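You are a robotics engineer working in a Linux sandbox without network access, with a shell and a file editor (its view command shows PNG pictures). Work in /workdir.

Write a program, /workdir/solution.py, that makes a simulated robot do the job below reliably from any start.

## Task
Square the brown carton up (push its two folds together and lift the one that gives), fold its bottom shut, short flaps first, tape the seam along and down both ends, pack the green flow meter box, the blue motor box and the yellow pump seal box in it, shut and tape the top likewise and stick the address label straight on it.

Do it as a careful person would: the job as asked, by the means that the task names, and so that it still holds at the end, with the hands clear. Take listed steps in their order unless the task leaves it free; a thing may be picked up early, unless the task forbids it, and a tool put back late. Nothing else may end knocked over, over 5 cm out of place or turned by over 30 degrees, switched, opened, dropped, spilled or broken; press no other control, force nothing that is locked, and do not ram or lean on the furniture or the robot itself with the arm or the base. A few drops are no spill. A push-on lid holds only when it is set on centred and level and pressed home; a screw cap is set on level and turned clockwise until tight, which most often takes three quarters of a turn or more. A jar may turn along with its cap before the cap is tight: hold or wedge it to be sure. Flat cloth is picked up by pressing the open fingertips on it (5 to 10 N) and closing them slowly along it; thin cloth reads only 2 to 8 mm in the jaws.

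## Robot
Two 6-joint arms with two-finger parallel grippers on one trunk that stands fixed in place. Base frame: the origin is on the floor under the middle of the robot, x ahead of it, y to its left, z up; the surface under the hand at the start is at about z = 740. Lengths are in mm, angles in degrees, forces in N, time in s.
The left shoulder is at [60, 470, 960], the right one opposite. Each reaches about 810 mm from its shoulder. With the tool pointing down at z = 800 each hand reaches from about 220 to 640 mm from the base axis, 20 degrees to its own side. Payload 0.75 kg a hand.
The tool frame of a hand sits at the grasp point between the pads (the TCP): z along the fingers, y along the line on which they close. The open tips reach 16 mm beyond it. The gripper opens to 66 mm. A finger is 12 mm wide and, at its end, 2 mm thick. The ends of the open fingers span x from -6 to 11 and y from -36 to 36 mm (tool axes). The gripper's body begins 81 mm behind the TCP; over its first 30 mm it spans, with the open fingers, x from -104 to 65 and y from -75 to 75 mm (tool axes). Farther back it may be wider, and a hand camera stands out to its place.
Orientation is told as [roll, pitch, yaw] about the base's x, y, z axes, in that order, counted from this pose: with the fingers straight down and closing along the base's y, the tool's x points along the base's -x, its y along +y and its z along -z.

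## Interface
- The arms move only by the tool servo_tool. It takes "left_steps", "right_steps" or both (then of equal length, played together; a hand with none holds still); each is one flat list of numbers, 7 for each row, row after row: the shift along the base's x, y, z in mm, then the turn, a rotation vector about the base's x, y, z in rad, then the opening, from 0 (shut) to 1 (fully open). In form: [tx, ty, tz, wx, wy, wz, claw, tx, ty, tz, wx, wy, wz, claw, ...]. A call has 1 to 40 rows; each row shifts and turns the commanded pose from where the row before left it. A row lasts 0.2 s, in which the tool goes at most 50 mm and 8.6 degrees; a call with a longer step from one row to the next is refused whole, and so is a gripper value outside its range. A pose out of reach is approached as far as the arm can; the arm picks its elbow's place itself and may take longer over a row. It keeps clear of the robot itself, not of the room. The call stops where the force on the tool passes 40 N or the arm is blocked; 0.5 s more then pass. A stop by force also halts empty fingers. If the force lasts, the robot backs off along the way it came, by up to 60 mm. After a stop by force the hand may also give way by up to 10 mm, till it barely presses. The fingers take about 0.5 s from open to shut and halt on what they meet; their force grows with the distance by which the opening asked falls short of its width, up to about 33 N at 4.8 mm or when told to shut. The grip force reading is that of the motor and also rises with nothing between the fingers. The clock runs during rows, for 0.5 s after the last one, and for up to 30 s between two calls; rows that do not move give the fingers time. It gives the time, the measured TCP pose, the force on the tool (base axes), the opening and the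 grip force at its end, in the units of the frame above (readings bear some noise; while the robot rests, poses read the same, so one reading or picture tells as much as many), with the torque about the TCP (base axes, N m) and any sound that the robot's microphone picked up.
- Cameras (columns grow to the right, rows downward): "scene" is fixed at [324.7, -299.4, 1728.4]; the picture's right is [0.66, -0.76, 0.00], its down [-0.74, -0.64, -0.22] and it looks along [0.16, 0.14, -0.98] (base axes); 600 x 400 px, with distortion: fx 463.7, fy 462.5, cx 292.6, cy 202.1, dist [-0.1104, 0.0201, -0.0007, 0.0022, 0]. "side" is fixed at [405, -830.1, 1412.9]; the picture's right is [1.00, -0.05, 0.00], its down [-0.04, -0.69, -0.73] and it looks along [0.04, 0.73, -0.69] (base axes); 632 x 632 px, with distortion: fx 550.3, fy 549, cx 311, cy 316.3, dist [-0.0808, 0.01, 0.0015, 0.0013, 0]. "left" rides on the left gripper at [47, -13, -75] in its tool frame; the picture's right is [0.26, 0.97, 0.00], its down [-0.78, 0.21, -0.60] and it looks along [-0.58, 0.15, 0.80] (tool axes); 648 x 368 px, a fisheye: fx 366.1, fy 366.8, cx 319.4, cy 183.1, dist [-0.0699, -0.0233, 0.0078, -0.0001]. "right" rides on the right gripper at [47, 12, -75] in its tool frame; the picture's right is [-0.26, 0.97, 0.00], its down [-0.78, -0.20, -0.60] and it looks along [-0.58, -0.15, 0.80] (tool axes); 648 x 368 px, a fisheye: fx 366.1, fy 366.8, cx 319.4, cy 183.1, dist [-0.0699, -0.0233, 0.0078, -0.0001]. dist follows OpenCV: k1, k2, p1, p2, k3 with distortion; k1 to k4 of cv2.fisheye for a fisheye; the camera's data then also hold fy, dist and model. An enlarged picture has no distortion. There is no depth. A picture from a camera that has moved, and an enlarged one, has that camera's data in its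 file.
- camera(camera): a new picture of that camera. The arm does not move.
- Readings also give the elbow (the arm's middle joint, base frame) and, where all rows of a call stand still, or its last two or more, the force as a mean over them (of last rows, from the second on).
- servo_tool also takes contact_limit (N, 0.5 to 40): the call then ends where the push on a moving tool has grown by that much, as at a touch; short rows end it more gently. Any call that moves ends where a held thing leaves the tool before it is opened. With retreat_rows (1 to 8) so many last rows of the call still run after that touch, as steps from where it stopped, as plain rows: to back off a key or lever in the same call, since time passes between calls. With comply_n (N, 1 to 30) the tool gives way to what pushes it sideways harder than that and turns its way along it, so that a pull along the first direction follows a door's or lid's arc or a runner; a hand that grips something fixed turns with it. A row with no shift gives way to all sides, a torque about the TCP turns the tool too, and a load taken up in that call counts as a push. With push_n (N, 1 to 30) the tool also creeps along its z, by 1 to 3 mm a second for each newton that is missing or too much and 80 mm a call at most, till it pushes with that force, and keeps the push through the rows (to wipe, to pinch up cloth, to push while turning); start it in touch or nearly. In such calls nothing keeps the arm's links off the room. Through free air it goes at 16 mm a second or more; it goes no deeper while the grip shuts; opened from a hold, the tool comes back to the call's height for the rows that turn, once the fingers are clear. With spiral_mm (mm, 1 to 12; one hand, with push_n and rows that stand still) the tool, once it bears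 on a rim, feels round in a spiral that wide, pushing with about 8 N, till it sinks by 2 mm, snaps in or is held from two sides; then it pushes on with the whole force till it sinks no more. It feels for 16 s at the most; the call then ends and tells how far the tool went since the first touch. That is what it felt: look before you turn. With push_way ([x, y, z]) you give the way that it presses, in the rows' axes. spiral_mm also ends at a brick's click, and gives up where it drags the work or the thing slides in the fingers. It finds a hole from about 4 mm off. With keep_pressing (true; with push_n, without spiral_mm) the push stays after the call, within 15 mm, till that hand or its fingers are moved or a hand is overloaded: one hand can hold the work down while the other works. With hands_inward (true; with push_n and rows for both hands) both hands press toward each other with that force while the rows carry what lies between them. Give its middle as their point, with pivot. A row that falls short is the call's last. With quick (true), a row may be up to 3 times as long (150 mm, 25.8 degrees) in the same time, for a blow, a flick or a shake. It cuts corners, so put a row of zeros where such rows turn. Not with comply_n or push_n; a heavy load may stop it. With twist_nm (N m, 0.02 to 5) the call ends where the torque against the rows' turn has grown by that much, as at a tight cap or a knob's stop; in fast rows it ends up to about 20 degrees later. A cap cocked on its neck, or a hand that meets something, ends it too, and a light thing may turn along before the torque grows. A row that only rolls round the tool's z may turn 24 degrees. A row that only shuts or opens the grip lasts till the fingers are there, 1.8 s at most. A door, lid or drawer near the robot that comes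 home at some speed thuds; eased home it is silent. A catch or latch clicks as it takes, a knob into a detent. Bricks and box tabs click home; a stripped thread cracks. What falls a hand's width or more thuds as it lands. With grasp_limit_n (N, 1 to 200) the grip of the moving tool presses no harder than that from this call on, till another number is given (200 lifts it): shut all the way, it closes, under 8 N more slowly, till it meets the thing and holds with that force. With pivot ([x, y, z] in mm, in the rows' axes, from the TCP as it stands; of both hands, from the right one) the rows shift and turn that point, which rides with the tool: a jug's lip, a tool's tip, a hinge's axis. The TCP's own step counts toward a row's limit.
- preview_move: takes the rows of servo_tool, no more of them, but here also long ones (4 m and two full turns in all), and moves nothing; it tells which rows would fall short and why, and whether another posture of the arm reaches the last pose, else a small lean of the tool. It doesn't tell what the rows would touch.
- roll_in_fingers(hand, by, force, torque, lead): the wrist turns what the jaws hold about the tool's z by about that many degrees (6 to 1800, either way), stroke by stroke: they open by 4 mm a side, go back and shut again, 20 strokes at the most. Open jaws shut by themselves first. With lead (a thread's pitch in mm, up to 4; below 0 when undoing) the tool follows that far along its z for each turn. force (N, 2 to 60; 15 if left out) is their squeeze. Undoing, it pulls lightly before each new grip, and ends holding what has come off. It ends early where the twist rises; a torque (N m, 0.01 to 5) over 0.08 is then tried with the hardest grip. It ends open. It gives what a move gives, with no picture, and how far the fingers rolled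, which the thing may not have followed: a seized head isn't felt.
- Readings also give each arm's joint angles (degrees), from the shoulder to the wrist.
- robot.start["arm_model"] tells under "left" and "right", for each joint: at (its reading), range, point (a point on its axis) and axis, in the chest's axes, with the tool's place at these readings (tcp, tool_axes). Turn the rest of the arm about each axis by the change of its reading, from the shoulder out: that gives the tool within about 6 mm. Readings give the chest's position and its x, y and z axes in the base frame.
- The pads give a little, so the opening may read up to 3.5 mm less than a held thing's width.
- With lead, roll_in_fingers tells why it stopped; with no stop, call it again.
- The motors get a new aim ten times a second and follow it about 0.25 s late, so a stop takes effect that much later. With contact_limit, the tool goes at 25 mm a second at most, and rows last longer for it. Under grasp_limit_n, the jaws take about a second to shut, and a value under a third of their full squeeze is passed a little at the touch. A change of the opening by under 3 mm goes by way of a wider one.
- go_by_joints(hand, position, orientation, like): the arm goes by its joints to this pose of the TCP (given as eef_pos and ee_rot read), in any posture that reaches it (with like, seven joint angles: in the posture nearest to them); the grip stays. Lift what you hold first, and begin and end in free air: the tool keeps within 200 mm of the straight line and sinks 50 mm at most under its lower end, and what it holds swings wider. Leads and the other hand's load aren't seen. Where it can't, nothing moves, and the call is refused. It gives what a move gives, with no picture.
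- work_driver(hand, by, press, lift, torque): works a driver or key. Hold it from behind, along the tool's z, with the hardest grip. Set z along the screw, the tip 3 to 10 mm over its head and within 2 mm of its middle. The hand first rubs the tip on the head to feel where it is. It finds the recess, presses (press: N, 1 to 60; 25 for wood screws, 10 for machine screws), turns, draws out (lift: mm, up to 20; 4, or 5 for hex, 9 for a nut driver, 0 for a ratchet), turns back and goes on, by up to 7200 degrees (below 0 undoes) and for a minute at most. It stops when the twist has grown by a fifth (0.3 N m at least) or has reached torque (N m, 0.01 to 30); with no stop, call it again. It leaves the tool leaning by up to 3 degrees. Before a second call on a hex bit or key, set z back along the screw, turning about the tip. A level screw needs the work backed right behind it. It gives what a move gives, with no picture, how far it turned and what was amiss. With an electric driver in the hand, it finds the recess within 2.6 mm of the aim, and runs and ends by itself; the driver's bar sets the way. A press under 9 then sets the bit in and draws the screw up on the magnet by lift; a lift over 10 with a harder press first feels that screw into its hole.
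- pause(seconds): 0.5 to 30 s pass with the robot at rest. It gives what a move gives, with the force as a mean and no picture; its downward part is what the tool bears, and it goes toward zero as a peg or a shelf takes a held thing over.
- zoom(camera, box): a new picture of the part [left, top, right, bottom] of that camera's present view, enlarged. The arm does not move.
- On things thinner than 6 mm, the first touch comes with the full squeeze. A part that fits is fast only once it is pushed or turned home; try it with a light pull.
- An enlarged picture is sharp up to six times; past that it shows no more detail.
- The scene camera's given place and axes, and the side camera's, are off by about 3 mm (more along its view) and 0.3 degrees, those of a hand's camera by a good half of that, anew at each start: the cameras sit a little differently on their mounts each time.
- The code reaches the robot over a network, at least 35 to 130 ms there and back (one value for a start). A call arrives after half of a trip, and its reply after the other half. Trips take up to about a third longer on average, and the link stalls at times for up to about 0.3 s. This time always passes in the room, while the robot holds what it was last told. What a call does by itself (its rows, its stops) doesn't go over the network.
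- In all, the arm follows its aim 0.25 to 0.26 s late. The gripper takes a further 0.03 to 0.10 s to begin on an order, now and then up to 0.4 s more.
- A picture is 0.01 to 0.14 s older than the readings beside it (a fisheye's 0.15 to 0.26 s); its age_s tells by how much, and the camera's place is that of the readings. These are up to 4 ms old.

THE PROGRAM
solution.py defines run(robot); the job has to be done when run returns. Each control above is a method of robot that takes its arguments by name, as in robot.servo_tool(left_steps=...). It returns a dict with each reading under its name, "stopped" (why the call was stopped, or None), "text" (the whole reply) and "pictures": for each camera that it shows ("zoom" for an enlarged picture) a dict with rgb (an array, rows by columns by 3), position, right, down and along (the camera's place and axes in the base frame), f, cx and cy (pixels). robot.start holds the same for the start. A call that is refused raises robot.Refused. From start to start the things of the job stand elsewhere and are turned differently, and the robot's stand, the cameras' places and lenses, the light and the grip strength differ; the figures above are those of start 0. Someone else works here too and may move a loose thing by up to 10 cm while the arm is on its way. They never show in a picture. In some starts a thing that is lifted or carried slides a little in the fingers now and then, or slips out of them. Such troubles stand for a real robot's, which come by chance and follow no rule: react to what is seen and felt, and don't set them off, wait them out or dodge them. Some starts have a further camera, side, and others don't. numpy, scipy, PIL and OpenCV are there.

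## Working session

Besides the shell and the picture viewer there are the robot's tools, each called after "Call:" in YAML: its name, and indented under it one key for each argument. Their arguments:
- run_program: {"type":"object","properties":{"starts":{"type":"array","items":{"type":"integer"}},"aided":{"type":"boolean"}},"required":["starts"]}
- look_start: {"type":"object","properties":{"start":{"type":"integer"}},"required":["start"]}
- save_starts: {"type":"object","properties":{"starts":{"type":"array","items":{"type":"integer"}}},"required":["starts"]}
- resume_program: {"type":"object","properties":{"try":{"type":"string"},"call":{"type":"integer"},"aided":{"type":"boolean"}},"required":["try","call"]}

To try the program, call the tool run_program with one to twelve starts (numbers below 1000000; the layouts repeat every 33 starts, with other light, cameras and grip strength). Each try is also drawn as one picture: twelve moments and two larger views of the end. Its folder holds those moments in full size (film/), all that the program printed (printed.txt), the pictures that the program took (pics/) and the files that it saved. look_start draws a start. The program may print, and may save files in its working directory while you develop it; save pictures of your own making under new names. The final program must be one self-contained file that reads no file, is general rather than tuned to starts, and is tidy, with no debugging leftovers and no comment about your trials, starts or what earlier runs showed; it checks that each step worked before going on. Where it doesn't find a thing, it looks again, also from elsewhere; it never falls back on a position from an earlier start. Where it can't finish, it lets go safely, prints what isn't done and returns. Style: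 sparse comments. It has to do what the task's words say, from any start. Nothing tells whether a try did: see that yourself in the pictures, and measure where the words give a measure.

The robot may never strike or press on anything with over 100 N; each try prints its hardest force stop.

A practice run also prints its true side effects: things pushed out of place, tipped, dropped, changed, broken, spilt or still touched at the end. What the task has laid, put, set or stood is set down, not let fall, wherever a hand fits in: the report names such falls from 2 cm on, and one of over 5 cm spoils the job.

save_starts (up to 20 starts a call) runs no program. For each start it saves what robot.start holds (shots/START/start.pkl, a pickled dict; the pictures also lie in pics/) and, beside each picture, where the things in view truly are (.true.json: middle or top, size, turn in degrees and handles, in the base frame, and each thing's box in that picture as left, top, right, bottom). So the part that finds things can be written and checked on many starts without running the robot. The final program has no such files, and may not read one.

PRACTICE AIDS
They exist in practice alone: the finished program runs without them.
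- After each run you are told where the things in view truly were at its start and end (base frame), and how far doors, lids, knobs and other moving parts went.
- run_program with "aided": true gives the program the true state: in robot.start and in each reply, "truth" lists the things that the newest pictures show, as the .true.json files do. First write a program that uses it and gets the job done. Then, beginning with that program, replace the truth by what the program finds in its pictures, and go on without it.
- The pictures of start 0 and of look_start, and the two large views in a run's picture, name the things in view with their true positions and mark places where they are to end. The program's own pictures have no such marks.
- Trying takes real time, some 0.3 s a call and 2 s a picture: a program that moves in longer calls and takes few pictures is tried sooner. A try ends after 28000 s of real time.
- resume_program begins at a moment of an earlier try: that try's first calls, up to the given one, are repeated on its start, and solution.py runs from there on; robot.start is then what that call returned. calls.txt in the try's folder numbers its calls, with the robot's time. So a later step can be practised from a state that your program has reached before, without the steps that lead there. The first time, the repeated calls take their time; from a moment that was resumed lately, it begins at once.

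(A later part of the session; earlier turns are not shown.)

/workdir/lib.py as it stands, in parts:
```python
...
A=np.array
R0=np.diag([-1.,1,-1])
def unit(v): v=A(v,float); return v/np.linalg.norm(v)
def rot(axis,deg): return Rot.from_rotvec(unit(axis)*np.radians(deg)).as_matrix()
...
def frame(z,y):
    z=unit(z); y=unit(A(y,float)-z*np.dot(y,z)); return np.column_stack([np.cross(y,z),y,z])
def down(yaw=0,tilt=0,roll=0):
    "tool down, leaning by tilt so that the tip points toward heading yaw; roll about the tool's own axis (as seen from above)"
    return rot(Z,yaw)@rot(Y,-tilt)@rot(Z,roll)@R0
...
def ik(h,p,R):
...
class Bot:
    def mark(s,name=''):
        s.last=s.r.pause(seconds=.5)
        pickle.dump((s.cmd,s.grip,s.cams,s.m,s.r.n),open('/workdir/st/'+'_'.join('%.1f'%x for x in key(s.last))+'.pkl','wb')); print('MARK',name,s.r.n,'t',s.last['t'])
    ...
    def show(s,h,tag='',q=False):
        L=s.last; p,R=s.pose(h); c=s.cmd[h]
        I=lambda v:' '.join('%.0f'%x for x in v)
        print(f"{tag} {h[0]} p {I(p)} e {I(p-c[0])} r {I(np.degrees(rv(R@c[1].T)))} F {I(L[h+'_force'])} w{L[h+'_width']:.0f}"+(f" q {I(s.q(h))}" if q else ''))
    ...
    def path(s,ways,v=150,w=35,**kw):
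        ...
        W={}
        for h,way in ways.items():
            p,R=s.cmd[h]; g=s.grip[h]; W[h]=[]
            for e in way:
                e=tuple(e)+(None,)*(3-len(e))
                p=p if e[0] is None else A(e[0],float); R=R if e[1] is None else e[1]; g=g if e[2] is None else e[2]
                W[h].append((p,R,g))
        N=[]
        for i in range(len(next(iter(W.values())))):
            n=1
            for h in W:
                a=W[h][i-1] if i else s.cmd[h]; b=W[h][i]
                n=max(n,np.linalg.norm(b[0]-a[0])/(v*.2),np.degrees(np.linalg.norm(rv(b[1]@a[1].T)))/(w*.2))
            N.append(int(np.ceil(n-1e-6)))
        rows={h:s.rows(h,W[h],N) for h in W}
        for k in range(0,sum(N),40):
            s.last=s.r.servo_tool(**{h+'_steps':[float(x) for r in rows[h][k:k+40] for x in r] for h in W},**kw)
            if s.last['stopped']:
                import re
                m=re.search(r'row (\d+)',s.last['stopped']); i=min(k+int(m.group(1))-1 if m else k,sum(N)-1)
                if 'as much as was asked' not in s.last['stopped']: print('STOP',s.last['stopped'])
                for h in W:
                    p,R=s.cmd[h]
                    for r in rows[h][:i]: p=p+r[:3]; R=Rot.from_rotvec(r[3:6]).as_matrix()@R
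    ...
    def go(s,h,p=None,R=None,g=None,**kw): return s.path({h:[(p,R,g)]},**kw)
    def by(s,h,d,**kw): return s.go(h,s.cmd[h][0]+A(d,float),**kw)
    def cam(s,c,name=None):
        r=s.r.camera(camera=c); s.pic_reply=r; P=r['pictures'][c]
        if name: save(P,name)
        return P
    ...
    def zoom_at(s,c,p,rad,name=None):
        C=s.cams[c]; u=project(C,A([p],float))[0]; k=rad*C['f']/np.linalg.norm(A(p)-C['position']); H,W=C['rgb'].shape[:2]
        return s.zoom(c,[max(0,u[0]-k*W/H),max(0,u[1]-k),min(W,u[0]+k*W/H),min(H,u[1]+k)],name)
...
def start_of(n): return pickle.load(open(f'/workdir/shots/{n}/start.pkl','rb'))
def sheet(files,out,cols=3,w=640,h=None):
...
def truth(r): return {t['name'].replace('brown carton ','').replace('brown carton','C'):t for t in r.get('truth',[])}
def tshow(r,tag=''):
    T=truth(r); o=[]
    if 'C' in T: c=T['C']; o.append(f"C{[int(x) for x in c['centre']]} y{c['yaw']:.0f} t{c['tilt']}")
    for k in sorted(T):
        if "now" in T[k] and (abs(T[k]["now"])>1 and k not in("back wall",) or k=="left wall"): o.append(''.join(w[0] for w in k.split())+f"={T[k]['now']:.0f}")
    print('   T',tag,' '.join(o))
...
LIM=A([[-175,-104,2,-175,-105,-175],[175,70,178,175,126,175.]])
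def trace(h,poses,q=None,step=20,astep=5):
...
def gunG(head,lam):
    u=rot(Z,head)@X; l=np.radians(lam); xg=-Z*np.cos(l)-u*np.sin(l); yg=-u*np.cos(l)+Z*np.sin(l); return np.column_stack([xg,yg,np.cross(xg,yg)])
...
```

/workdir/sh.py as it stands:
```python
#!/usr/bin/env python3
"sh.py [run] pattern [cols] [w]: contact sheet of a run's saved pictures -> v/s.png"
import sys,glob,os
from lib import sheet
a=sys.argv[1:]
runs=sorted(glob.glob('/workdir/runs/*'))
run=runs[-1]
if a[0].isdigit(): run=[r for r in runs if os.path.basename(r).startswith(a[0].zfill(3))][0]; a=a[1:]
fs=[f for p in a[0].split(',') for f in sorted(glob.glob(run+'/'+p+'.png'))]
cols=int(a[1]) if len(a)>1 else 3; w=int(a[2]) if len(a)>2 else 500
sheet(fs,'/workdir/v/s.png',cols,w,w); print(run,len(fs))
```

```bash
cd /workdir && cat > /tmp/a.py <<'E'
from lib import *
for n in range(33,53):
    s=start_of(n); P=s['pictures']
    print(n,A(P['scene']['position']).round(),A(P['scene']['along']).round(2),P['scene']['rgb'].shape[:2],round(P['scene']['f']),'| side',A(P['side']['position']).round() if 'side' in P else None, [round(x) for x in s['left_eef_pos']],[round(x) for x in s['right_eef_pos']])
sheet([start_of(n)['pictures']['scene']['rgb'][:,:,::-1].copy() for n in (1,3,8,26,34,36,41,43,45)],'v/s.png',3,600)
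E
./py /tmp/a.py
```

```text
33 [   -9. -1202.  1258.] [ 0.4   0.85 -0.34] (400, 600) 488 | side [ 534. -120. 1741.] [349, 47, 1016] [346, -235, 1043]
34 [ 107. -952. 1110.] [ 0.41  0.87 -0.28] (400, 600) 460 | side [ 212. -218. 1775.] [276, 90, 1059] [405, -320, 970]
35 [ 416. 1129. 1238.] [ 0.03 -0.96 -0.29] (400, 600) 488 | side [ 365.  196. 1773.] [288, 33, 1076] [379, -241, 1030]
36 [ 294.  -51. 1809.] [ 0.09 -0.01 -1.  ] (400, 600) 355 | side [ 187. -818. 1406.] [374, 186, 979] [311, -168, 1076]
37 [ 108. -963. 1148.] [ 0.38  0.87 -0.31] (400, 600) 448 | side [ 316.  -54. 1781.] [353, 9, 1012] [309, -330, 972]
38 [ -87. -244. 2059.] [ 0.38  0.09 -0.92] (400, 600) 488 | side [ 436.  -15. 1802.] [332, 119, 976] [418, -263, 1004]
39 [  10. -808. 1057.] [ 0.59  0.78 -0.22] (400, 600) 488 | side [ 305.   48. 1765.] [385, 160, 982] [324, -140, 1005]
40 [ 300. -145. 1836.] [ 0.12  0.2  -0.97] (400, 600) 397 | side [ 764.   97. 2175.] [415, 286, 984] [276, -84, 1062]
41 [-126.  589. 1212.] [ 0.5  -0.79 -0.36] (400, 600) 488 | side [  32.  102. 2114.] [333, 120, 1012] [384, -266, 1041]
42 [ 167. -990. 1216.] [ 0.34  0.87 -0.36] (400, 600) 468 | side [ 182. -603. 2099.] [341, 91, 973] [373, -189, 1025]
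43 [ 336.  671. 1172.] [ 0.2  -0.89 -0.4 ] (400, 600) 440 | side [ 404.  -50. 1742.] [376, 181, 973] [327, -132, 1056]
44 [ 364.  -20. 1749.] [ 0.08 -0.04 -1.  ] (400, 600) 366 | side [ 441.  772. 1757.] [276, 88, 1061] [365, -202, 987]
45 [ 286.  144. 1770.] [ 0.13 -0.12 -0.98] (400, 600) 320 | side [ 411. -689. 1445.] [391, 300, 1006] [277, -83, 1070]
46 [  188. -1224.  1297.] [ 0.24  0.91 -0.33] (400, 600) 488 | side [ 291.   98. 1815.] [368, 197, 1014] [329, -128, 1011]
47 [  -8.  274. 2253.] [ 0.26 -0.26 -0.93] (400, 600) 468 | side [ 699.  299. 1924.] [375, 647, 991] [324, -265, 1072]
48 [ 305. -895. 1213.] [ 0.16  0.89 -0.44] (400, 600) 425 | side [  -5. -128. 2070.] [385, 162, 976] [328, -129, 1031]
49 [ 372.  247. 1790.] [ 0.1  -0.29 -0.95] (400, 600) 359 | side [ 291. -438. 1790.] [334, 117, 1048] [353, -224, 1053]
50 [ 425. -965. 1215.] [ 0.11  0.89 -0.44] (400, 600) 443 | side [ 164. -120. 2130.] [345, 74, 998] [388, -220, 1028]
51 [  310. -1000.  1076.] [ 0.14  0.96 -0.24] (400, 600) 488 | side [ 101.  -50. 1783.] [288, 33, 1038] [406, -342, 977]
52 [  156. -1020.  1046.] [ 0.31  0.92 -0.23] (400, 600) 475 | side [  80. -218. 1686.] [288, 0, 1057] [329, -297, 975]
```

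View /workdir/v/s.png

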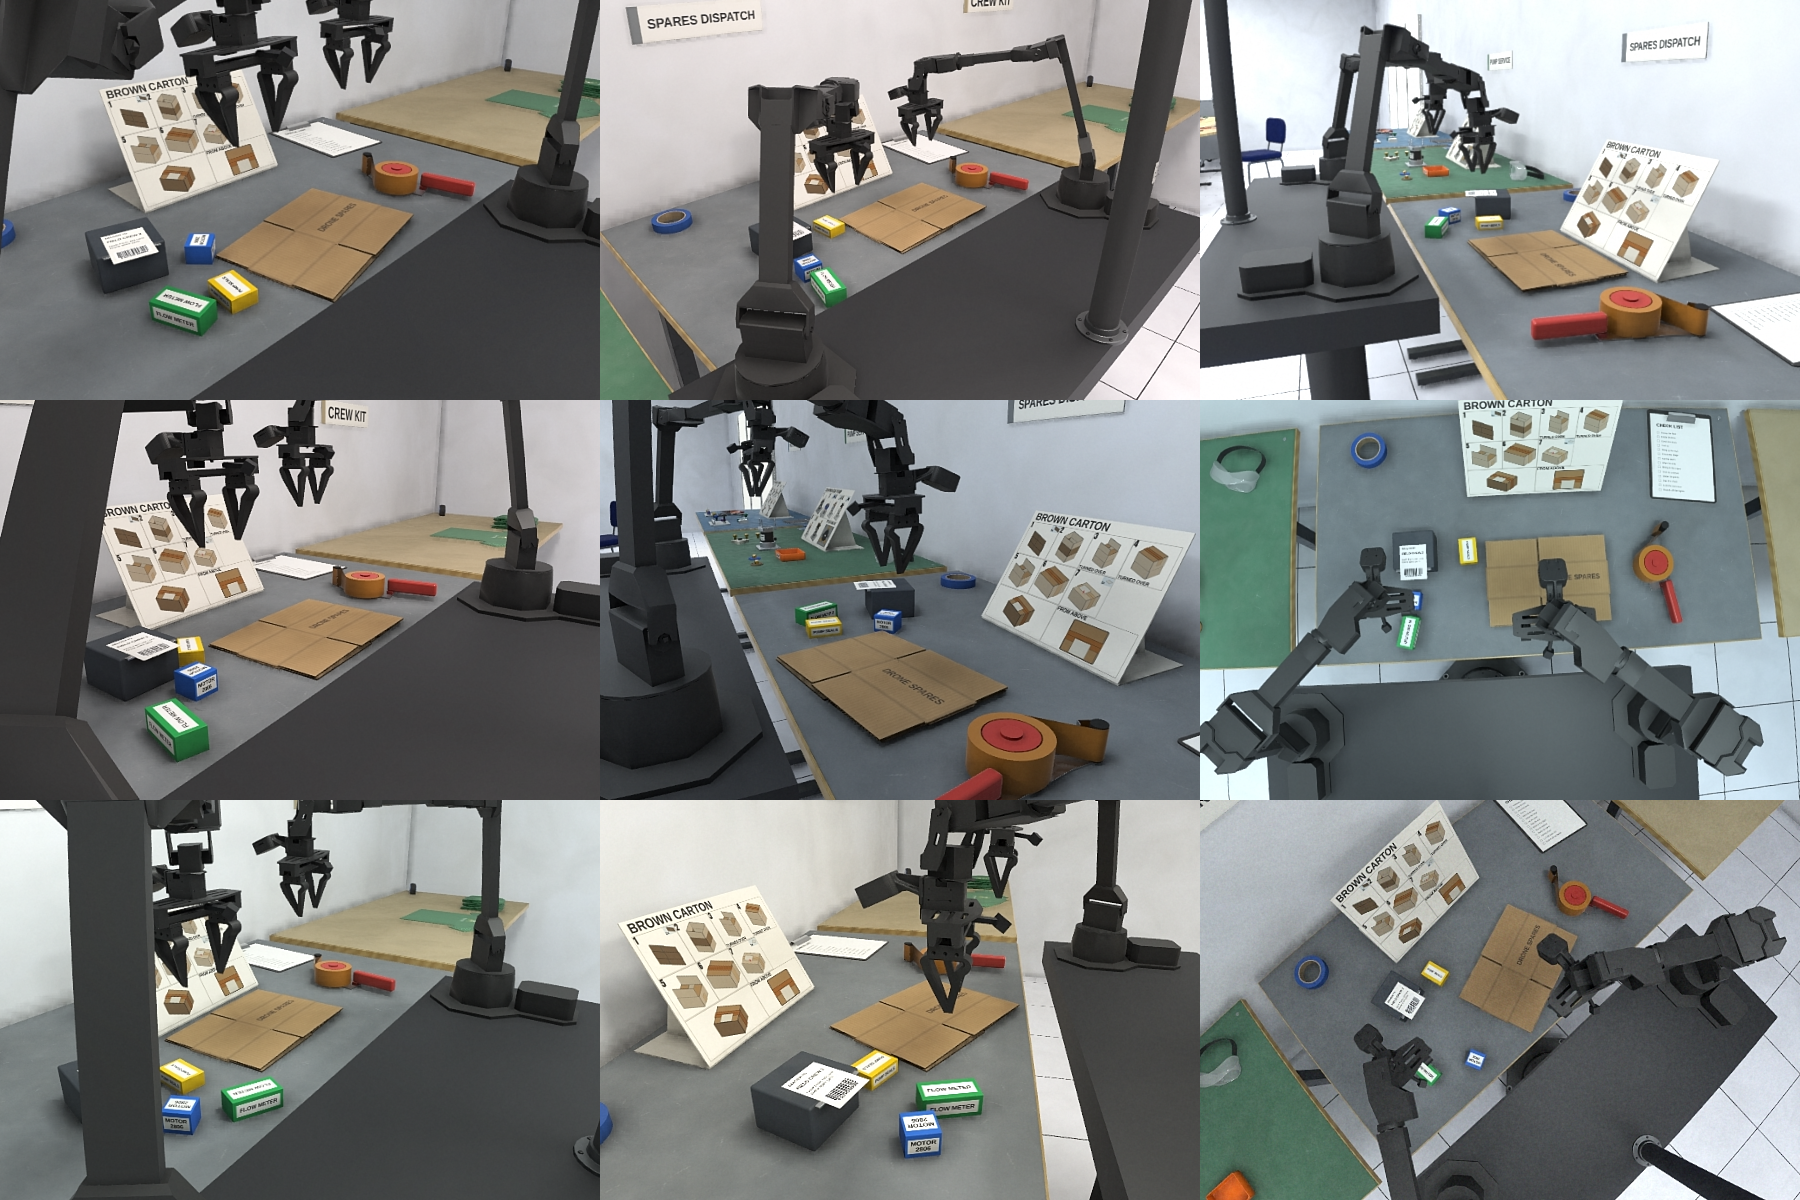

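```bash
cd /workdir
cat > /tmp/a.py <<'E'
from lib import *
import itertools
def gun_at(roller,head,lam,gam,gx):
    Rt=rot(Y,-gam)@R0; pt=A([gx,-17,-2.]); G=gunG(head,lam); return A(roller)+G@(pt-[141.5,-50.5,0]),G@Rt
def score(c,H,gam,gx):
    u=rot(Z,H)@X; worst=[]; 
    for top in (848,926):
        C=A([*c,top])
        P=[gun_at(C-u*135-Z*45,H,12,gam,gx),gun_at(C-u*122+Z*25,H,15,gam,gx),gun_at(C+Z*12,H,30,gam,gx),gun_at(C+u*122+Z*12,H,50,gam,gx),gun_at(C+u*122-Z*60,H,52,gam,gx),gun_at(C+u*135-Z*60,H,30,gam,gx)]
        best=None
        S=ik('right',*P[0])
        for q in S:
            T=trace('right',P,q,step=40,astep=10)
            if T is None: continue
            m=min((T-LIM[0]).min(),(LIM[1]-T).min())
            sing=np.abs(T[:,4]).min()
            sc=min(m,sing-10,(T[:,2].min()-25),160-T[:,2].max())
            if best is None or sc>best[0]: best=(sc,T)
        if best is None: return -99,None
        worst.append(best)
    return min(w[0] for w in worst),worst
res=[]
for x,y,H,gam in itertools.product((400,430,460),(-200,-150,-100,-50),(135,150,165,180,195),(10,30,50)):
    s,w=score((x,y),H,gam,-48); res.append((round(s),x,y,H,gam))
res.sort(reverse=True)
for r in res[:45]: print(r,end=' ')
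E
./py /tmp/a.py
```

```text
(15, 460, -50, 180, 10) (11, 430, -50, 180, 10) (10, 460, -100, 180, 10) (7, 430, -100, 180, 10) (7, 400, -50, 195, 10) (5, 430, -100, 195, 10) (4, 460, -200, 195, 10) (4, 400, -100, 180, 10) (3, 400, -50, 180, 10) (2, 460, -150, 180, 10) (0, 460, -200, 165, 10) (0, 430, -150, 195, 10) (0, 400, -100, 195, 10) (-2, 430, -150, 180, 10) (-2, 430, -200, 195, 10) (-2, 400, -100, 135, 50) (-4, 460, -200, 180, 10) (-5, 430, -100, 135, 50) (-5, 400, -100, 195, 30) (-5, 400, -150, 195, 10) (-5, 400, -150, 180, 10) (-6, 460, -200, 195, 30) (-7, 460, -150, 165, 10) (-7, 460, -200, 180, 30) (-8, 430, -150, 195, 30) (-8, 400, -50, 195, 30) (-8, 400, -200, 195, 10) (-9, 430, -200, 180, 10) (-11, 430, -200, 165, 10) (-12, 430, -200, 195, 30) (-12, 400, -150, 195, 30) (-13, 430, -200, 195, 50) (-13, 400, -200, 180, 10) (-14, 460, -100, 165, 10) (-15, 400, -200, 195, 50) (-17, 400, -200, 195, 30) (-21, 460, -50, 165, 10) (-21, 430, -150, 165, 10) (-27, 430, -100, 165, 10) (-32, 430, -50, 165, 10) (-38, 400, -150, 165, 10) (-38, 400, -200, 165, 10) (-40, 400, -100, 165, 10) (-43, 400, -50, 165, 10) (-48, 460, -100, 135, 50) 
```

```bash
cd /workdir
cat > solution.py <<'E'
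import sys; sys.path.insert(0,'/workdir')
from lib import *
def run(robot):
    b=Bot(robot); h='right'; b.cam('scene'); T=truth(b.pic_reply)
    yaw=T['C']['yaw']; n=rot(Z,yaw+90)@X; w=A(T['back wall']['centre']); print(w,yaw)
    R=frame(n,-Z); hinge=w-n*50.5
    P=(hinge-n*125+Z*3,R); S=ik(h,*P); print(S)
    W=A([465,-150,740.]); Rf=R0; pf=W+[0,-81.75,182.5]
    way=[P,(hinge+n*6+Z*3,R),(hinge+Z*70,R),(pf+[-40,0,90],rot(Z,-20)@frame(-Z,-n)),(pf+Z*30,Rf),(pf,Rf)]
    for q in S:
        t=trace(h,way,q); print(t.min(0),t.max(0))
    b.go(h,b.cmd[h][0]*[1,1,0]+Z*1060,g=.7)
    b.path({h:[([230,-230,1020],frame(n-Z*.8,-Z)),P]}); b.show(h,'pre',True); b.cam(h,'a0'); b.zoom_at('side',w,200,'a1')
    b.go(h,hinge-n*50+Z*3,v=80); b.go(h,g=.15); b.go(h,*way[1],v=40); b.show(h,'in',True)
    b.go(h,g=0.); b.zoom_at('side',w,200,'a2'); tshow(b.pic_reply); b.show(h,'grip')
    b.mark('grip')
    b.go(h,*way[2],v=60); b.zoom_at('side',w,250,'a3'); tshow(b.pic_reply)
    b.path({h:way[3:5]},v=80); b.zoom_at('side',W+Z*130,250,'a4'); tshow(b.pic_reply); b.show(h,'hang',True)
    b.go(h,pf,v=30); b.show(h,'down'); b.go(h,g=.5); b.by(h,[0,0,130],v=80); b.zoom_at('side',W+Z*130,250,'a5'); tshow(b.pic_reply)
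    b.mark('stand')
E
```

```text
(no output)
```

Call:
resume_program:
  try: "013_start5"
  call: 37
  aided: true

```text
start 5: the program ran to its end; ended at 84 s after 20 calls; force stops 1, the hardest at 41 N; side effects: none; picture: runs/022_start5/film.png
truly, at the start (base frame, mm): brown carton middle [380.0, -180.0, 742.0], turned -90.0 degrees; green flow meter box middle [337.0, 102.0, 759.0], turned -162.0 degrees; brown carton inside top [335.0, -180.0, 823.0], turned -90.0 degrees; blue motor box middle [365.0, 189.0, 760.0], turned -115.0 degrees; yellow pump seal box middle [535.0, -29.0, 754.0], turned -147.0 degrees; address label middle [468.0, 110.0, 815.0], turned -90.0 degrees; brown carton back wall middle [380.0, -340.0, 751.0], turned to 178.0 degrees (shut 90.0, open 0.0); brown carton back top flap middle [471.0, -340.0, 751.0], turned to 0.0 degrees (shut 90.0, open 0.0); brown carton back bottom flap middle [289.0, -340.0, 751.0], turned to 0.0 degrees (shut 90.0, open 0.0); label feeder middle [501.0, 110.0, 777.0], turned -90.0 degrees; brown carton left wall middle [380.0, -155.0, 748.0], turned to 2.0 degrees (shut 90.0, open 0.0); brown carton front top flap middle [471.0, -180.0, 742.0], turned to 0.0 degrees (shut 90.0, open 0.0); brown carton left top flap middle [467.0, -155.0, 748.0], turned to 0.0 degrees (shut 90.0, open 0.0); brown carton front bottom flap middle [289.0, -180.0, 742.0], turned to 0.0 degrees (shut 90.0, open 0.0); brown carton left bottom flap middle [293.0, -155.0, 748.0], turned to 0.0 degrees (shut 90.0, open 0.0); red tape gun middle [399.0, -616.0, 769.0], turned 10.0 degrees
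truly, at the end (base frame, mm): brown carton middle [603.0, -183.0, 871.0], turned 165.0 degrees; green flow meter box middle [337.0, 102.0, 759.0], turned -162.0 degrees; brown carton inside top [582.0, -262.0, 916.0], turned 165.0 degrees; blue motor box middle [365.0, 189.0, 760.0], turned -115.0 degrees; yellow pump seal box middle [539.0, -20.0, 754.0], turned -150.0 degrees; address label middle [468.0, 110.0, 815.0], turned -90.0 degrees; brown carton right bottom flap middle [444.0, -213.0, 959.0], turned to -0.0 degrees (shut 90.0, open 0.0); brown carton back bottom flap middle [487.0, -310.0, 962.0], turned to -14.4 degrees (shut 90.0, open 0.0); brown carton front bottom flap middle [603.0, -183.0, 963.0], turned to 0.4 degrees (shut 90.0, open 0.0); label feeder middle [501.0, 110.0, 777.0], turned -90.0 degrees; brown carton right wall middle [443.0, -213.0, 871.0], turned to 60.1 degrees (shut 90.0, open 0.0); brown carton left bottom flap middle [649.0, -270.0, 959.0], turned to 0.0 degrees (shut 90.0, open 0.0); brown carton back wall middle [490.0, -300.0, 871.0], turned to 119.9 degrees (shut 90.0, open 0.0); brown carton right top flap middle [444.0, -213.0, 784.0], turned to 0.0 degrees (shut 90.0, open 0.0); brown carton left wall middle [649.0, -270.0, 871.0], turned to 60.1 degrees (shut 90.0, open 0.0); brown carton back top flap middle [490.0, -300.0, 780.0], turned to 0.6 degrees (shut 90.0, open 0.0)
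truly, parts that move: brown carton back wall turns from 90 (shut) to 0 (open) degrees: 178 at the start, 100.1 to 178 on the way, 119.9 at the end; brown carton back top flap turns from 90 (shut) to 0 (open) degrees: 0 at the start, -3.7 to 0.6 on the way, 0.6 at the end; brown carton back bottom flap turns from 90 (shut) to 0 (open) degrees: 0 at the start, -14.4 to 1.3 on the way, -14.4 at the end; brown carton left wall turns from 90 (shut) to 0 (open) degrees: 2 at the start, 2 to 79.9 on the way, 60.1 at the end; brown carton front top flap turns from 90 (shut) to 0 (open) degrees: 0 at the start, 0 to 0 on the way, 0 at the end; brown carton left top flap turns from 90 (shut) to 0 (open) degrees: 0 at the start, 0 to 1.3 on the way, 1.2 at the end; brown carton front bottom flap turns from 90 (shut) to 0 (open) degrees: 0 at the start, 0 to 0.4 on the way, 0.4 at the end; brown carton left bottom flap turns from 90 (shut) to 0 (open) degrees: 0 at the start, 0 to 0 on the way, 0 at the end
state mismatch 0.9999999999998508
[ 381. -206.  903.] -91.0
[array([101.32,  28.47, 136.03, -78.12,  93.27,  74.84]), array([ 101.32,   28.47,  136.03,  101.88,  -93.27, -105.16])]
[  30.47   -1.85   77.48 -104.43   53.99  -35.87] [101.32  28.66 137.34   0.    93.27  75.44]
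[  30.47   -1.85   77.48   75.57  -93.27 -215.87] [ 101.32   28.66  137.34  180.    -53.99 -104.56]
pre r p 207 -206 910 e 2 -3 4 r -1 2 1 F 2 -5 4 w46 q 101 26 138 -79 92 73
in r p 333 -206 908 e -3 -1 2 r -1 1 1 F -3 -6 4 w10 q 74 27 137 -105 84 74
   T  C[429, -179, 744] y-87 t1 ltf=1 lw=80 rw=80
grip r p 334 -206 908 e -3 -0 2 r -1 1 1 F -4 -4 4 w3
MARK grip 48 t 70.0
   T  C[419, -183, 802] y-88 t5 bbf=1 ltf=1 lw=79 rw=79
   T  C[607, -146, 871] y-176 t89 bbf=-4 btf=-4 lw=26 rw=26
hang r p 460 -232 966 e -6 -0 14 r 1 -1 1 F -10 -8 15 w3 q 31 22 78 0 79 29
STOP stopped in row 5 (right hand): the force on the tool passed its limit at 41 N (the readings are from after the stop); the commanded pose is now the measured one
down r p 462 -221 968 e 0 0 0 r 0 0 0 F -4 -2 2 w2
   T  C[603, -183, 871] y165 t90 bbf=-14 lw=60 rw=60
MARK stand 57 t 84.0
```

```bash
cd /workdir && python3 sh.py 'a*' 3 450
```

```text
/workdir/runs/022_start5 6
```

View /workdir/v/s.png

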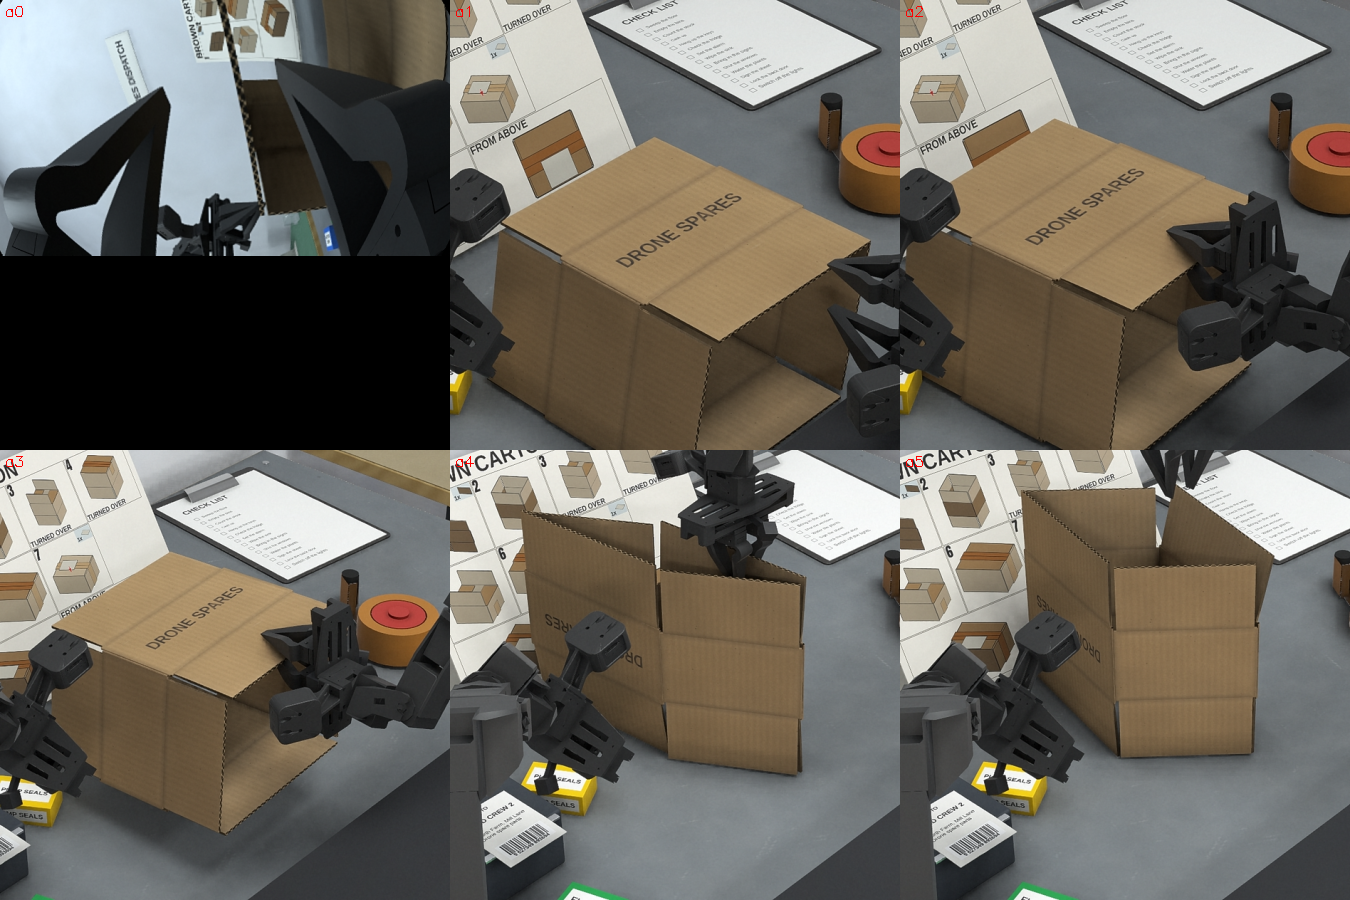

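```bash
cd /workdir && cat > solution.py <<'E'
import sys; sys.path.insert(0,'/workdir')
from lib import *
def box(T):
    a,c=A(T['C']['centre']),A(T['back wall']['centre']); l,r=A(T['left wall']['centre']),A(T['right wall']['centre'])
    return (a+c)/2,unit(l-r)
def run(robot):
    b=Bot(robot); h='right'; b.cam('scene'); T=truth(b.pic_reply)
    p,R=b.cmd[h]; n=R[:,2]; w=A(T['back wall']['centre']); depth=(w-p)@n; print(depth,(w-p)@R)
    W=A([465,-150,740.]); pf=W+[0,-81.75,132+depth]
    b.go('left',[330,200,1050],down(-40,20))
    b.path({h:[(p+Z*110,),(pf+[-40,0,90],rot(Z,-20)@frame(-Z,-n)),(pf+Z*30,R0)]},v=80); b.zoom_at('side',W+Z*130,250,'a0'); tshow(b.pic_reply); b.show(h,'hang',True)
    b.by(h,[0,0,-70],v=25,contact_limit=4); b.show(h,'down'); b.go(h,g=.5); b.by(h,[0,0,100],v=80); b.zoom_at('scene',W+Z*130,200,'a1'); tshow(b.pic_reply)
    b.mark('stand')
    c,u=box(truth(b.pic_reply)); print(c,u); u[2]=0; u=unit(u*np.sign(u[0]))
    hz=c[2]+47.2
    def pt(th,r=68): a=np.radians(th); return c*[1,1,0]+Z*hz+u*105+r*(-u*np.sin(a)+Z*np.cos(a))+5*(u*np.cos(a)+Z*np.sin(a))
    Rf=down(np.degrees(np.arctan2(u[1],u[0])),0)
    b.go(h,pt(0)+u*35+Z*80,Rf,0.); b.go(h,pt(0)+u*35+Z*10); b.show(h,'',True)
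    for th in (15,30,45,60,75,90):
        b.go(h,pt(th)+Z*16,v=50); b.zoom_at('side',W+Z*150,200,'b%03d'%th); tshow(b.pic_reply,th); b.show(h)
    b.by(h,[0,0,70],v=60); b.cam('scene'); tshow(b.pic_reply,'free')
    b.mark('f90')
    for th in (90,110,130,150):
        b.go(h,pt(th,55)+Z*16,v=50); b.cam('scene'); tshow(b.pic_reply,th); b.show(h)
    b.by(h,[0,0,150],v=60); b.zoom_at('side',W+Z*150,200,'c0'); tshow(b.pic_reply,'free')
    b.mark('f150')
E
```

```text
(no output)
```

Call:
resume_program:
  try: "022_start5"
  call: 48
  aided: true

```text
start 5: the program ran to its end; ended at 109 s after 37 calls; force stops 0; side effects: none; picture: runs/023_start5/film.png
truly, at the start (base frame, mm): brown carton middle [380.0, -180.0, 742.0], turned -90.0 degrees; green flow meter box middle [337.0, 102.0, 759.0], turned -162.0 degrees; brown carton inside top [335.0, -180.0, 823.0], turned -90.0 degrees; blue motor box middle [365.0, 189.0, 760.0], turned -115.0 degrees; yellow pump seal box middle [535.0, -29.0, 754.0], turned -147.0 degrees; address label middle [468.0, 110.0, 815.0], turned -90.0 degrees; brown carton back wall middle [380.0, -340.0, 751.0], turned to 178.0 degrees (shut 90.0, open 0.0); brown carton back top flap middle [471.0, -340.0, 751.0], turned to 0.0 degrees (shut 90.0, open 0.0); brown carton back bottom flap middle [289.0, -340.0, 751.0], turned to 0.0 degrees (shut 90.0, open 0.0); label feeder middle [501.0, 110.0, 777.0], turned -90.0 degrees; brown carton left wall middle [380.0, -155.0, 748.0], turned to 2.0 degrees (shut 90.0, open 0.0); brown carton front top flap middle [471.0, -180.0, 742.0], turned to 0.0 degrees (shut 90.0, open 0.0); brown carton left top flap middle [467.0, -155.0, 748.0], turned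 to 0.0 degrees (shut 90.0, open 0.0); brown carton front bottom flap middle [289.0, -180.0, 742.0], turned to 0.0 degrees (shut 90.0, open 0.0); brown carton left bottom flap middle [293.0, -155.0, 748.0], turned to 0.0 degrees (shut 90.0, open 0.0); red tape gun middle [399.0, -616.0, 769.0], turned 10.0 degrees
truly, at the end (base frame, mm): brown carton middle [499.0, -77.0, 871.0], turned -178.0 degrees; green flow meter box middle [337.0, 102.0, 759.0], turned -162.0 degrees; brown carton inside top [502.0, -159.0, 916.0], turned -178.0 degrees; blue motor box middle [365.0, 189.0, 760.0], turned -115.0 degrees; yellow pump seal box middle [539.0, -25.0, 754.0], turned -147.0 degrees; address label middle [468.0, 110.0, 815.0], turned -90.0 degrees; brown carton back bottom flap middle [487.0, -241.0, 963.0], turned to 0.1 degrees (shut 90.0, open 0.0); brown carton right bottom flap middle [385.0, -162.0, 959.0], turned to -1.5 degrees (shut 90.0, open 0.0); brown carton front bottom flap middle [499.0, -78.0, 963.0], turned to 0.4 degrees (shut 90.0, open 0.0); brown carton back wall middle [487.0, -241.0, 871.0], turned to 96.4 degrees (shut 90.0, open 0.0); brown carton right wall middle [386.0, -163.0, 871.0], turned to 83.6 degrees (shut 90.0, open 0.0); brown carton left bottom flap middle [600.0, -156.0, 959.0], turned to -0.0 degrees (shut 90.0, open 0.0); brown carton left wall middle [600.0, -156.0, 871.0], turned to 83.6 degrees (shut 90.0, open 0.0); brown carton right top flap middle [386.0, -162.0, 784.0], turned to -0.0 degrees (shut 90.0, open 0.0); brown carton back top flap middle [487.0, -240.0, 780.0], turned to 0.9 degrees (shut 90.0, open 0.0); brown carton front top flap middle [499.0, -78.0, 780.0], turned to 1.2 degrees (shut 90.0, open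 0.0)
truly, parts that move: brown carton back wall turns from 90 (shut) to 0 (open) degrees: 178 at the start, 96.4 to 178 on the way, 96.4 at the end; brown carton back top flap turns from 90 (shut) to 0 (open) degrees: 0 at the start, 0 to 0.9 on the way, 0.9 at the end; brown carton back bottom flap turns from 90 (shut) to 0 (open) degrees: 0 at the start, -2.6 to 5.1 on the way, 0.1 at the end; brown carton left wall turns from 90 (shut) to 0 (open) degrees: 2 at the start, 2 to 83.6 on the way, 83.6 at the end; brown carton front top flap turns from 90 (shut) to 0 (open) degrees: 0 at the start, 0 to 1.4 on the way, 1.2 at the end; brown carton left top flap turns from 90 (shut) to 0 (open) degrees: 0 at the start, 0 to 1.3 on the way, 1.2 at the end; brown carton front bottom flap turns from 90 (shut) to 0 (open) degrees: 0 at the start, 0 to 0.4 on the way, 0.4 at the end; brown carton left bottom flap turns from 90 (shut) to 0 (open) degrees: 0 at the start, 0 to 0 on the way, -0 at the end
state mismatch 0.699999999999882
97.47447543685142 [-1.92  0.   97.47]
   T  C[502, -68, 905] y-178 t90 bbf=-2 ltf=1 lw=79 rw=79
hang r p 461 -230 999 e -4 2 -0 r 0 -0 1 F -1 -1 1 w2 q 31 22 71 0 87 30
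down r p 461 -231 972 e -4 1 0 r 0 0 0 F -6 -4 -4 w2
   T  C[504, -72, 871] y-179 t90 bbf=-1 ltf=1 lw=79 rw=79
MARK stand 57 t 85.9
[ 491.  -152.5  871. ] [1.   0.01 0.  ]
 r p 508 -206 992 e -128 -56 -4 r -0 1 -1 F 18 11 3 w0 q 30 36 50 0 96 30
   T 15 C[504, -72, 871] y-179 t90 bbf=-1 ltf=1 lw=79 rw=79
 r p 458 -211 1000 e -126 -60 -1 r -0 1 -0 F 13 7 2 w0
   T 30 C[504, -72, 871] y-179 t90 bbf=-1 ftf=1 lw=79 rw=79
 r p 440 -212 996 e -126 -60 0 r -0 0 -0 F 13 7 3 w0
   T 45 C[504, -72, 871] y-179 t90 bbf=-1 ftf=1 lw=79 rw=79
 r p 425 -212 987 e -127 -60 1 r -0 0 -0 F 12 7 2 w0
   T 60 C[504, -72, 871] y-179 t90 bbf=-1 ftf=1 lw=79 rw=79
 r p 413 -211 974 e -127 -60 2 r -0 0 -0 F 11 7 2 w0
   T 75 C[504, -73, 874] y-179 t91 bbf=-2 ftf=1 lw=79 rw=79
 r p 404 -212 959 e -127 -60 2 r -0 0 -0 F 10 8 1 w0
   T 90 C[499, -77, 871] y-179 t90 bbf=-2 ftf=1 lw=80 rbf=-2 rw=80
 r p 401 -212 945 e -127 -61 6 r 0 0 -0 F 8 5 2 w0
   T free C[496, -79, 871] y-179 t90 bbf=-2 ftf=1 lw=80 rbf=-2 rw=80
MARK f90 74 t 99.0
   T 90 C[496, -79, 871] y-179 t90 bbf=-2 ftf=1 lw=80 rbf=-2 rw=80
 r p 411 -209 951 e -130 -58 12 r 1 -1 -1 F -0 3 4 w0
   T 110 C[496, -79, 871] y-179 t90 bbf=-2 ftf=1 lw=80 rbf=-2 rw=80
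 r p 412 -209 932 e -130 -57 12 r 1 -1 -1 F 1 1 4 w0
   T 130 C[496, -78, 871] y-179 t90 ftf=1 lw=80 rbf=-2 rw=80
 r p 417 -206 930 e -133 -54 27 r 1 -2 -0 F -12 -4 19 w0
   T 150 C[497, -77, 872] y-178 t90 bbf=5 ftf=1 lw=83 rbf=-2 rw=83
 r p 427 -198 930 e -137 -46 41 r 2 -3 0 F -21 -7 31 w0
   T free C[499, -77, 871] y-178 t90 ftf=1 lw=84 rbf=-2 rw=84
MARK f150 85 t 109.3
```

```bash
cd /workdir && python3 sh.py 'a*,b*,c*' 5 340
```

```text
/workdir/runs/023_start5 9
```

View /workdir/v/s.png

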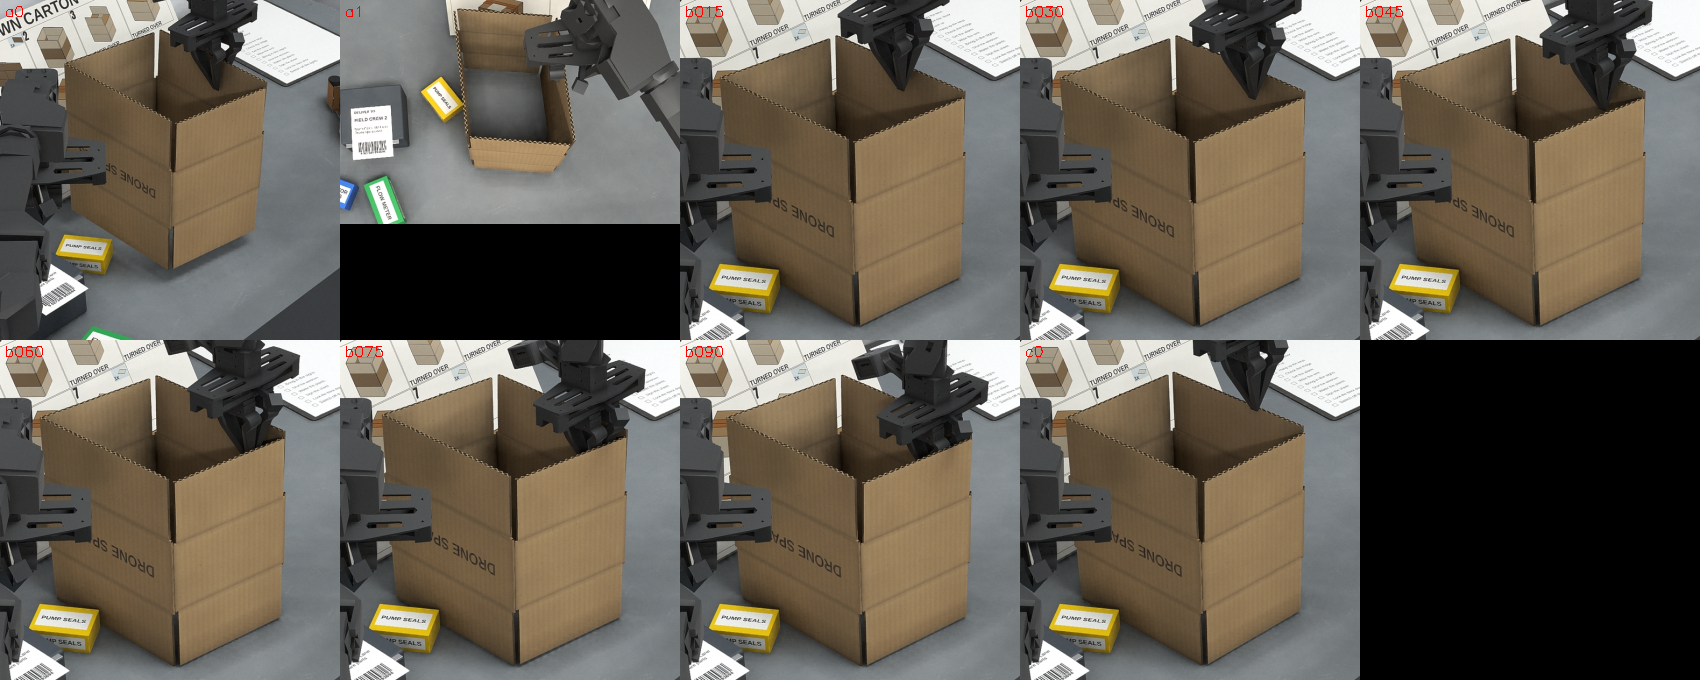

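```bash
cd /workdir
python3 - <<'E'
s=open('lib.py').read()
s=s.replace("""        N=[]
        for i in range(len(next""","""        for h in W:
            t=trace(h,[s.cmd[h]]+[w[:2] for w in W[h]],s.q(h))
            if t is None or (t<LIM[0]).any() or (t>LIM[1]).any():
                raise RuntimeError(f'unreachable {h} {[w[0].round() for w in W[h]]} {None if t is None else (t.min(0).round(),t.max(0).round())}')
        N=[]
        for i in range(len(next""")
open('lib.py','w').write(s)
E
cat > solution.py <<'E'
import sys; sys.path.insert(0,'/workdir')
from lib import *
def box(T):
    a,c=A(T['C']['centre']),A(T['back wall']['centre']); l,r=A(T['left wall']['centre']),A(T['right wall']['centre'])
    return (a+c)/2,unit(l-r)
def run(robot):
    b=Bot(robot); h='right'; b.cam('scene')
    c,u=box(truth(b.pic_reply)); print(c,u); u[2]=0; u=unit(u*np.sign(u[0])); W=c
    hz=c[2]+47.2
    def pt(th,r=68): a=np.radians(th); return c*[1,1,0]+Z*hz+u*105+r*(-u*np.sin(a)+Z*np.cos(a))+5*(u*np.cos(a)+Z*np.sin(a))
    def tip(p,t): R=rot(Z,-30)@down(30,t)@rot(Z,0); R=frame(down(30,t)[:,2],Y); return p-R[:,2]*16,R
    b.go(h,*tip(pt(0)+u*30+Z*50,42),0.); b.go(h,*tip(pt(0)+u*30,32)); b.show(h,'',True)
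    for th in (0,15,30,45,60,75,90):
        b.go(h,*tip(pt(th)+u*8*(1-th/90),30-th/6),v=50); b.zoom_at('side',W+Z*20,200,'b%03d'%th); tshow(b.pic_reply,th); b.show(h)
    b.by(h,[-20,0,60],v=60); b.cam('scene'); tshow(b.pic_reply,'free')
    b.mark('f90')
    for th in (90,110,130,150):
        b.go(h,*tip(pt(th,55),10),v=50); b.cam('scene'); tshow(b.pic_reply,th); b.show(h)
    b.by(h,[-50,0,130],v=60); b.zoom_at('side',W+Z*20,200,'c0'); tshow(b.pic_reply,'free')
    b.mark('f150')
E
```

```text
(no output)
```

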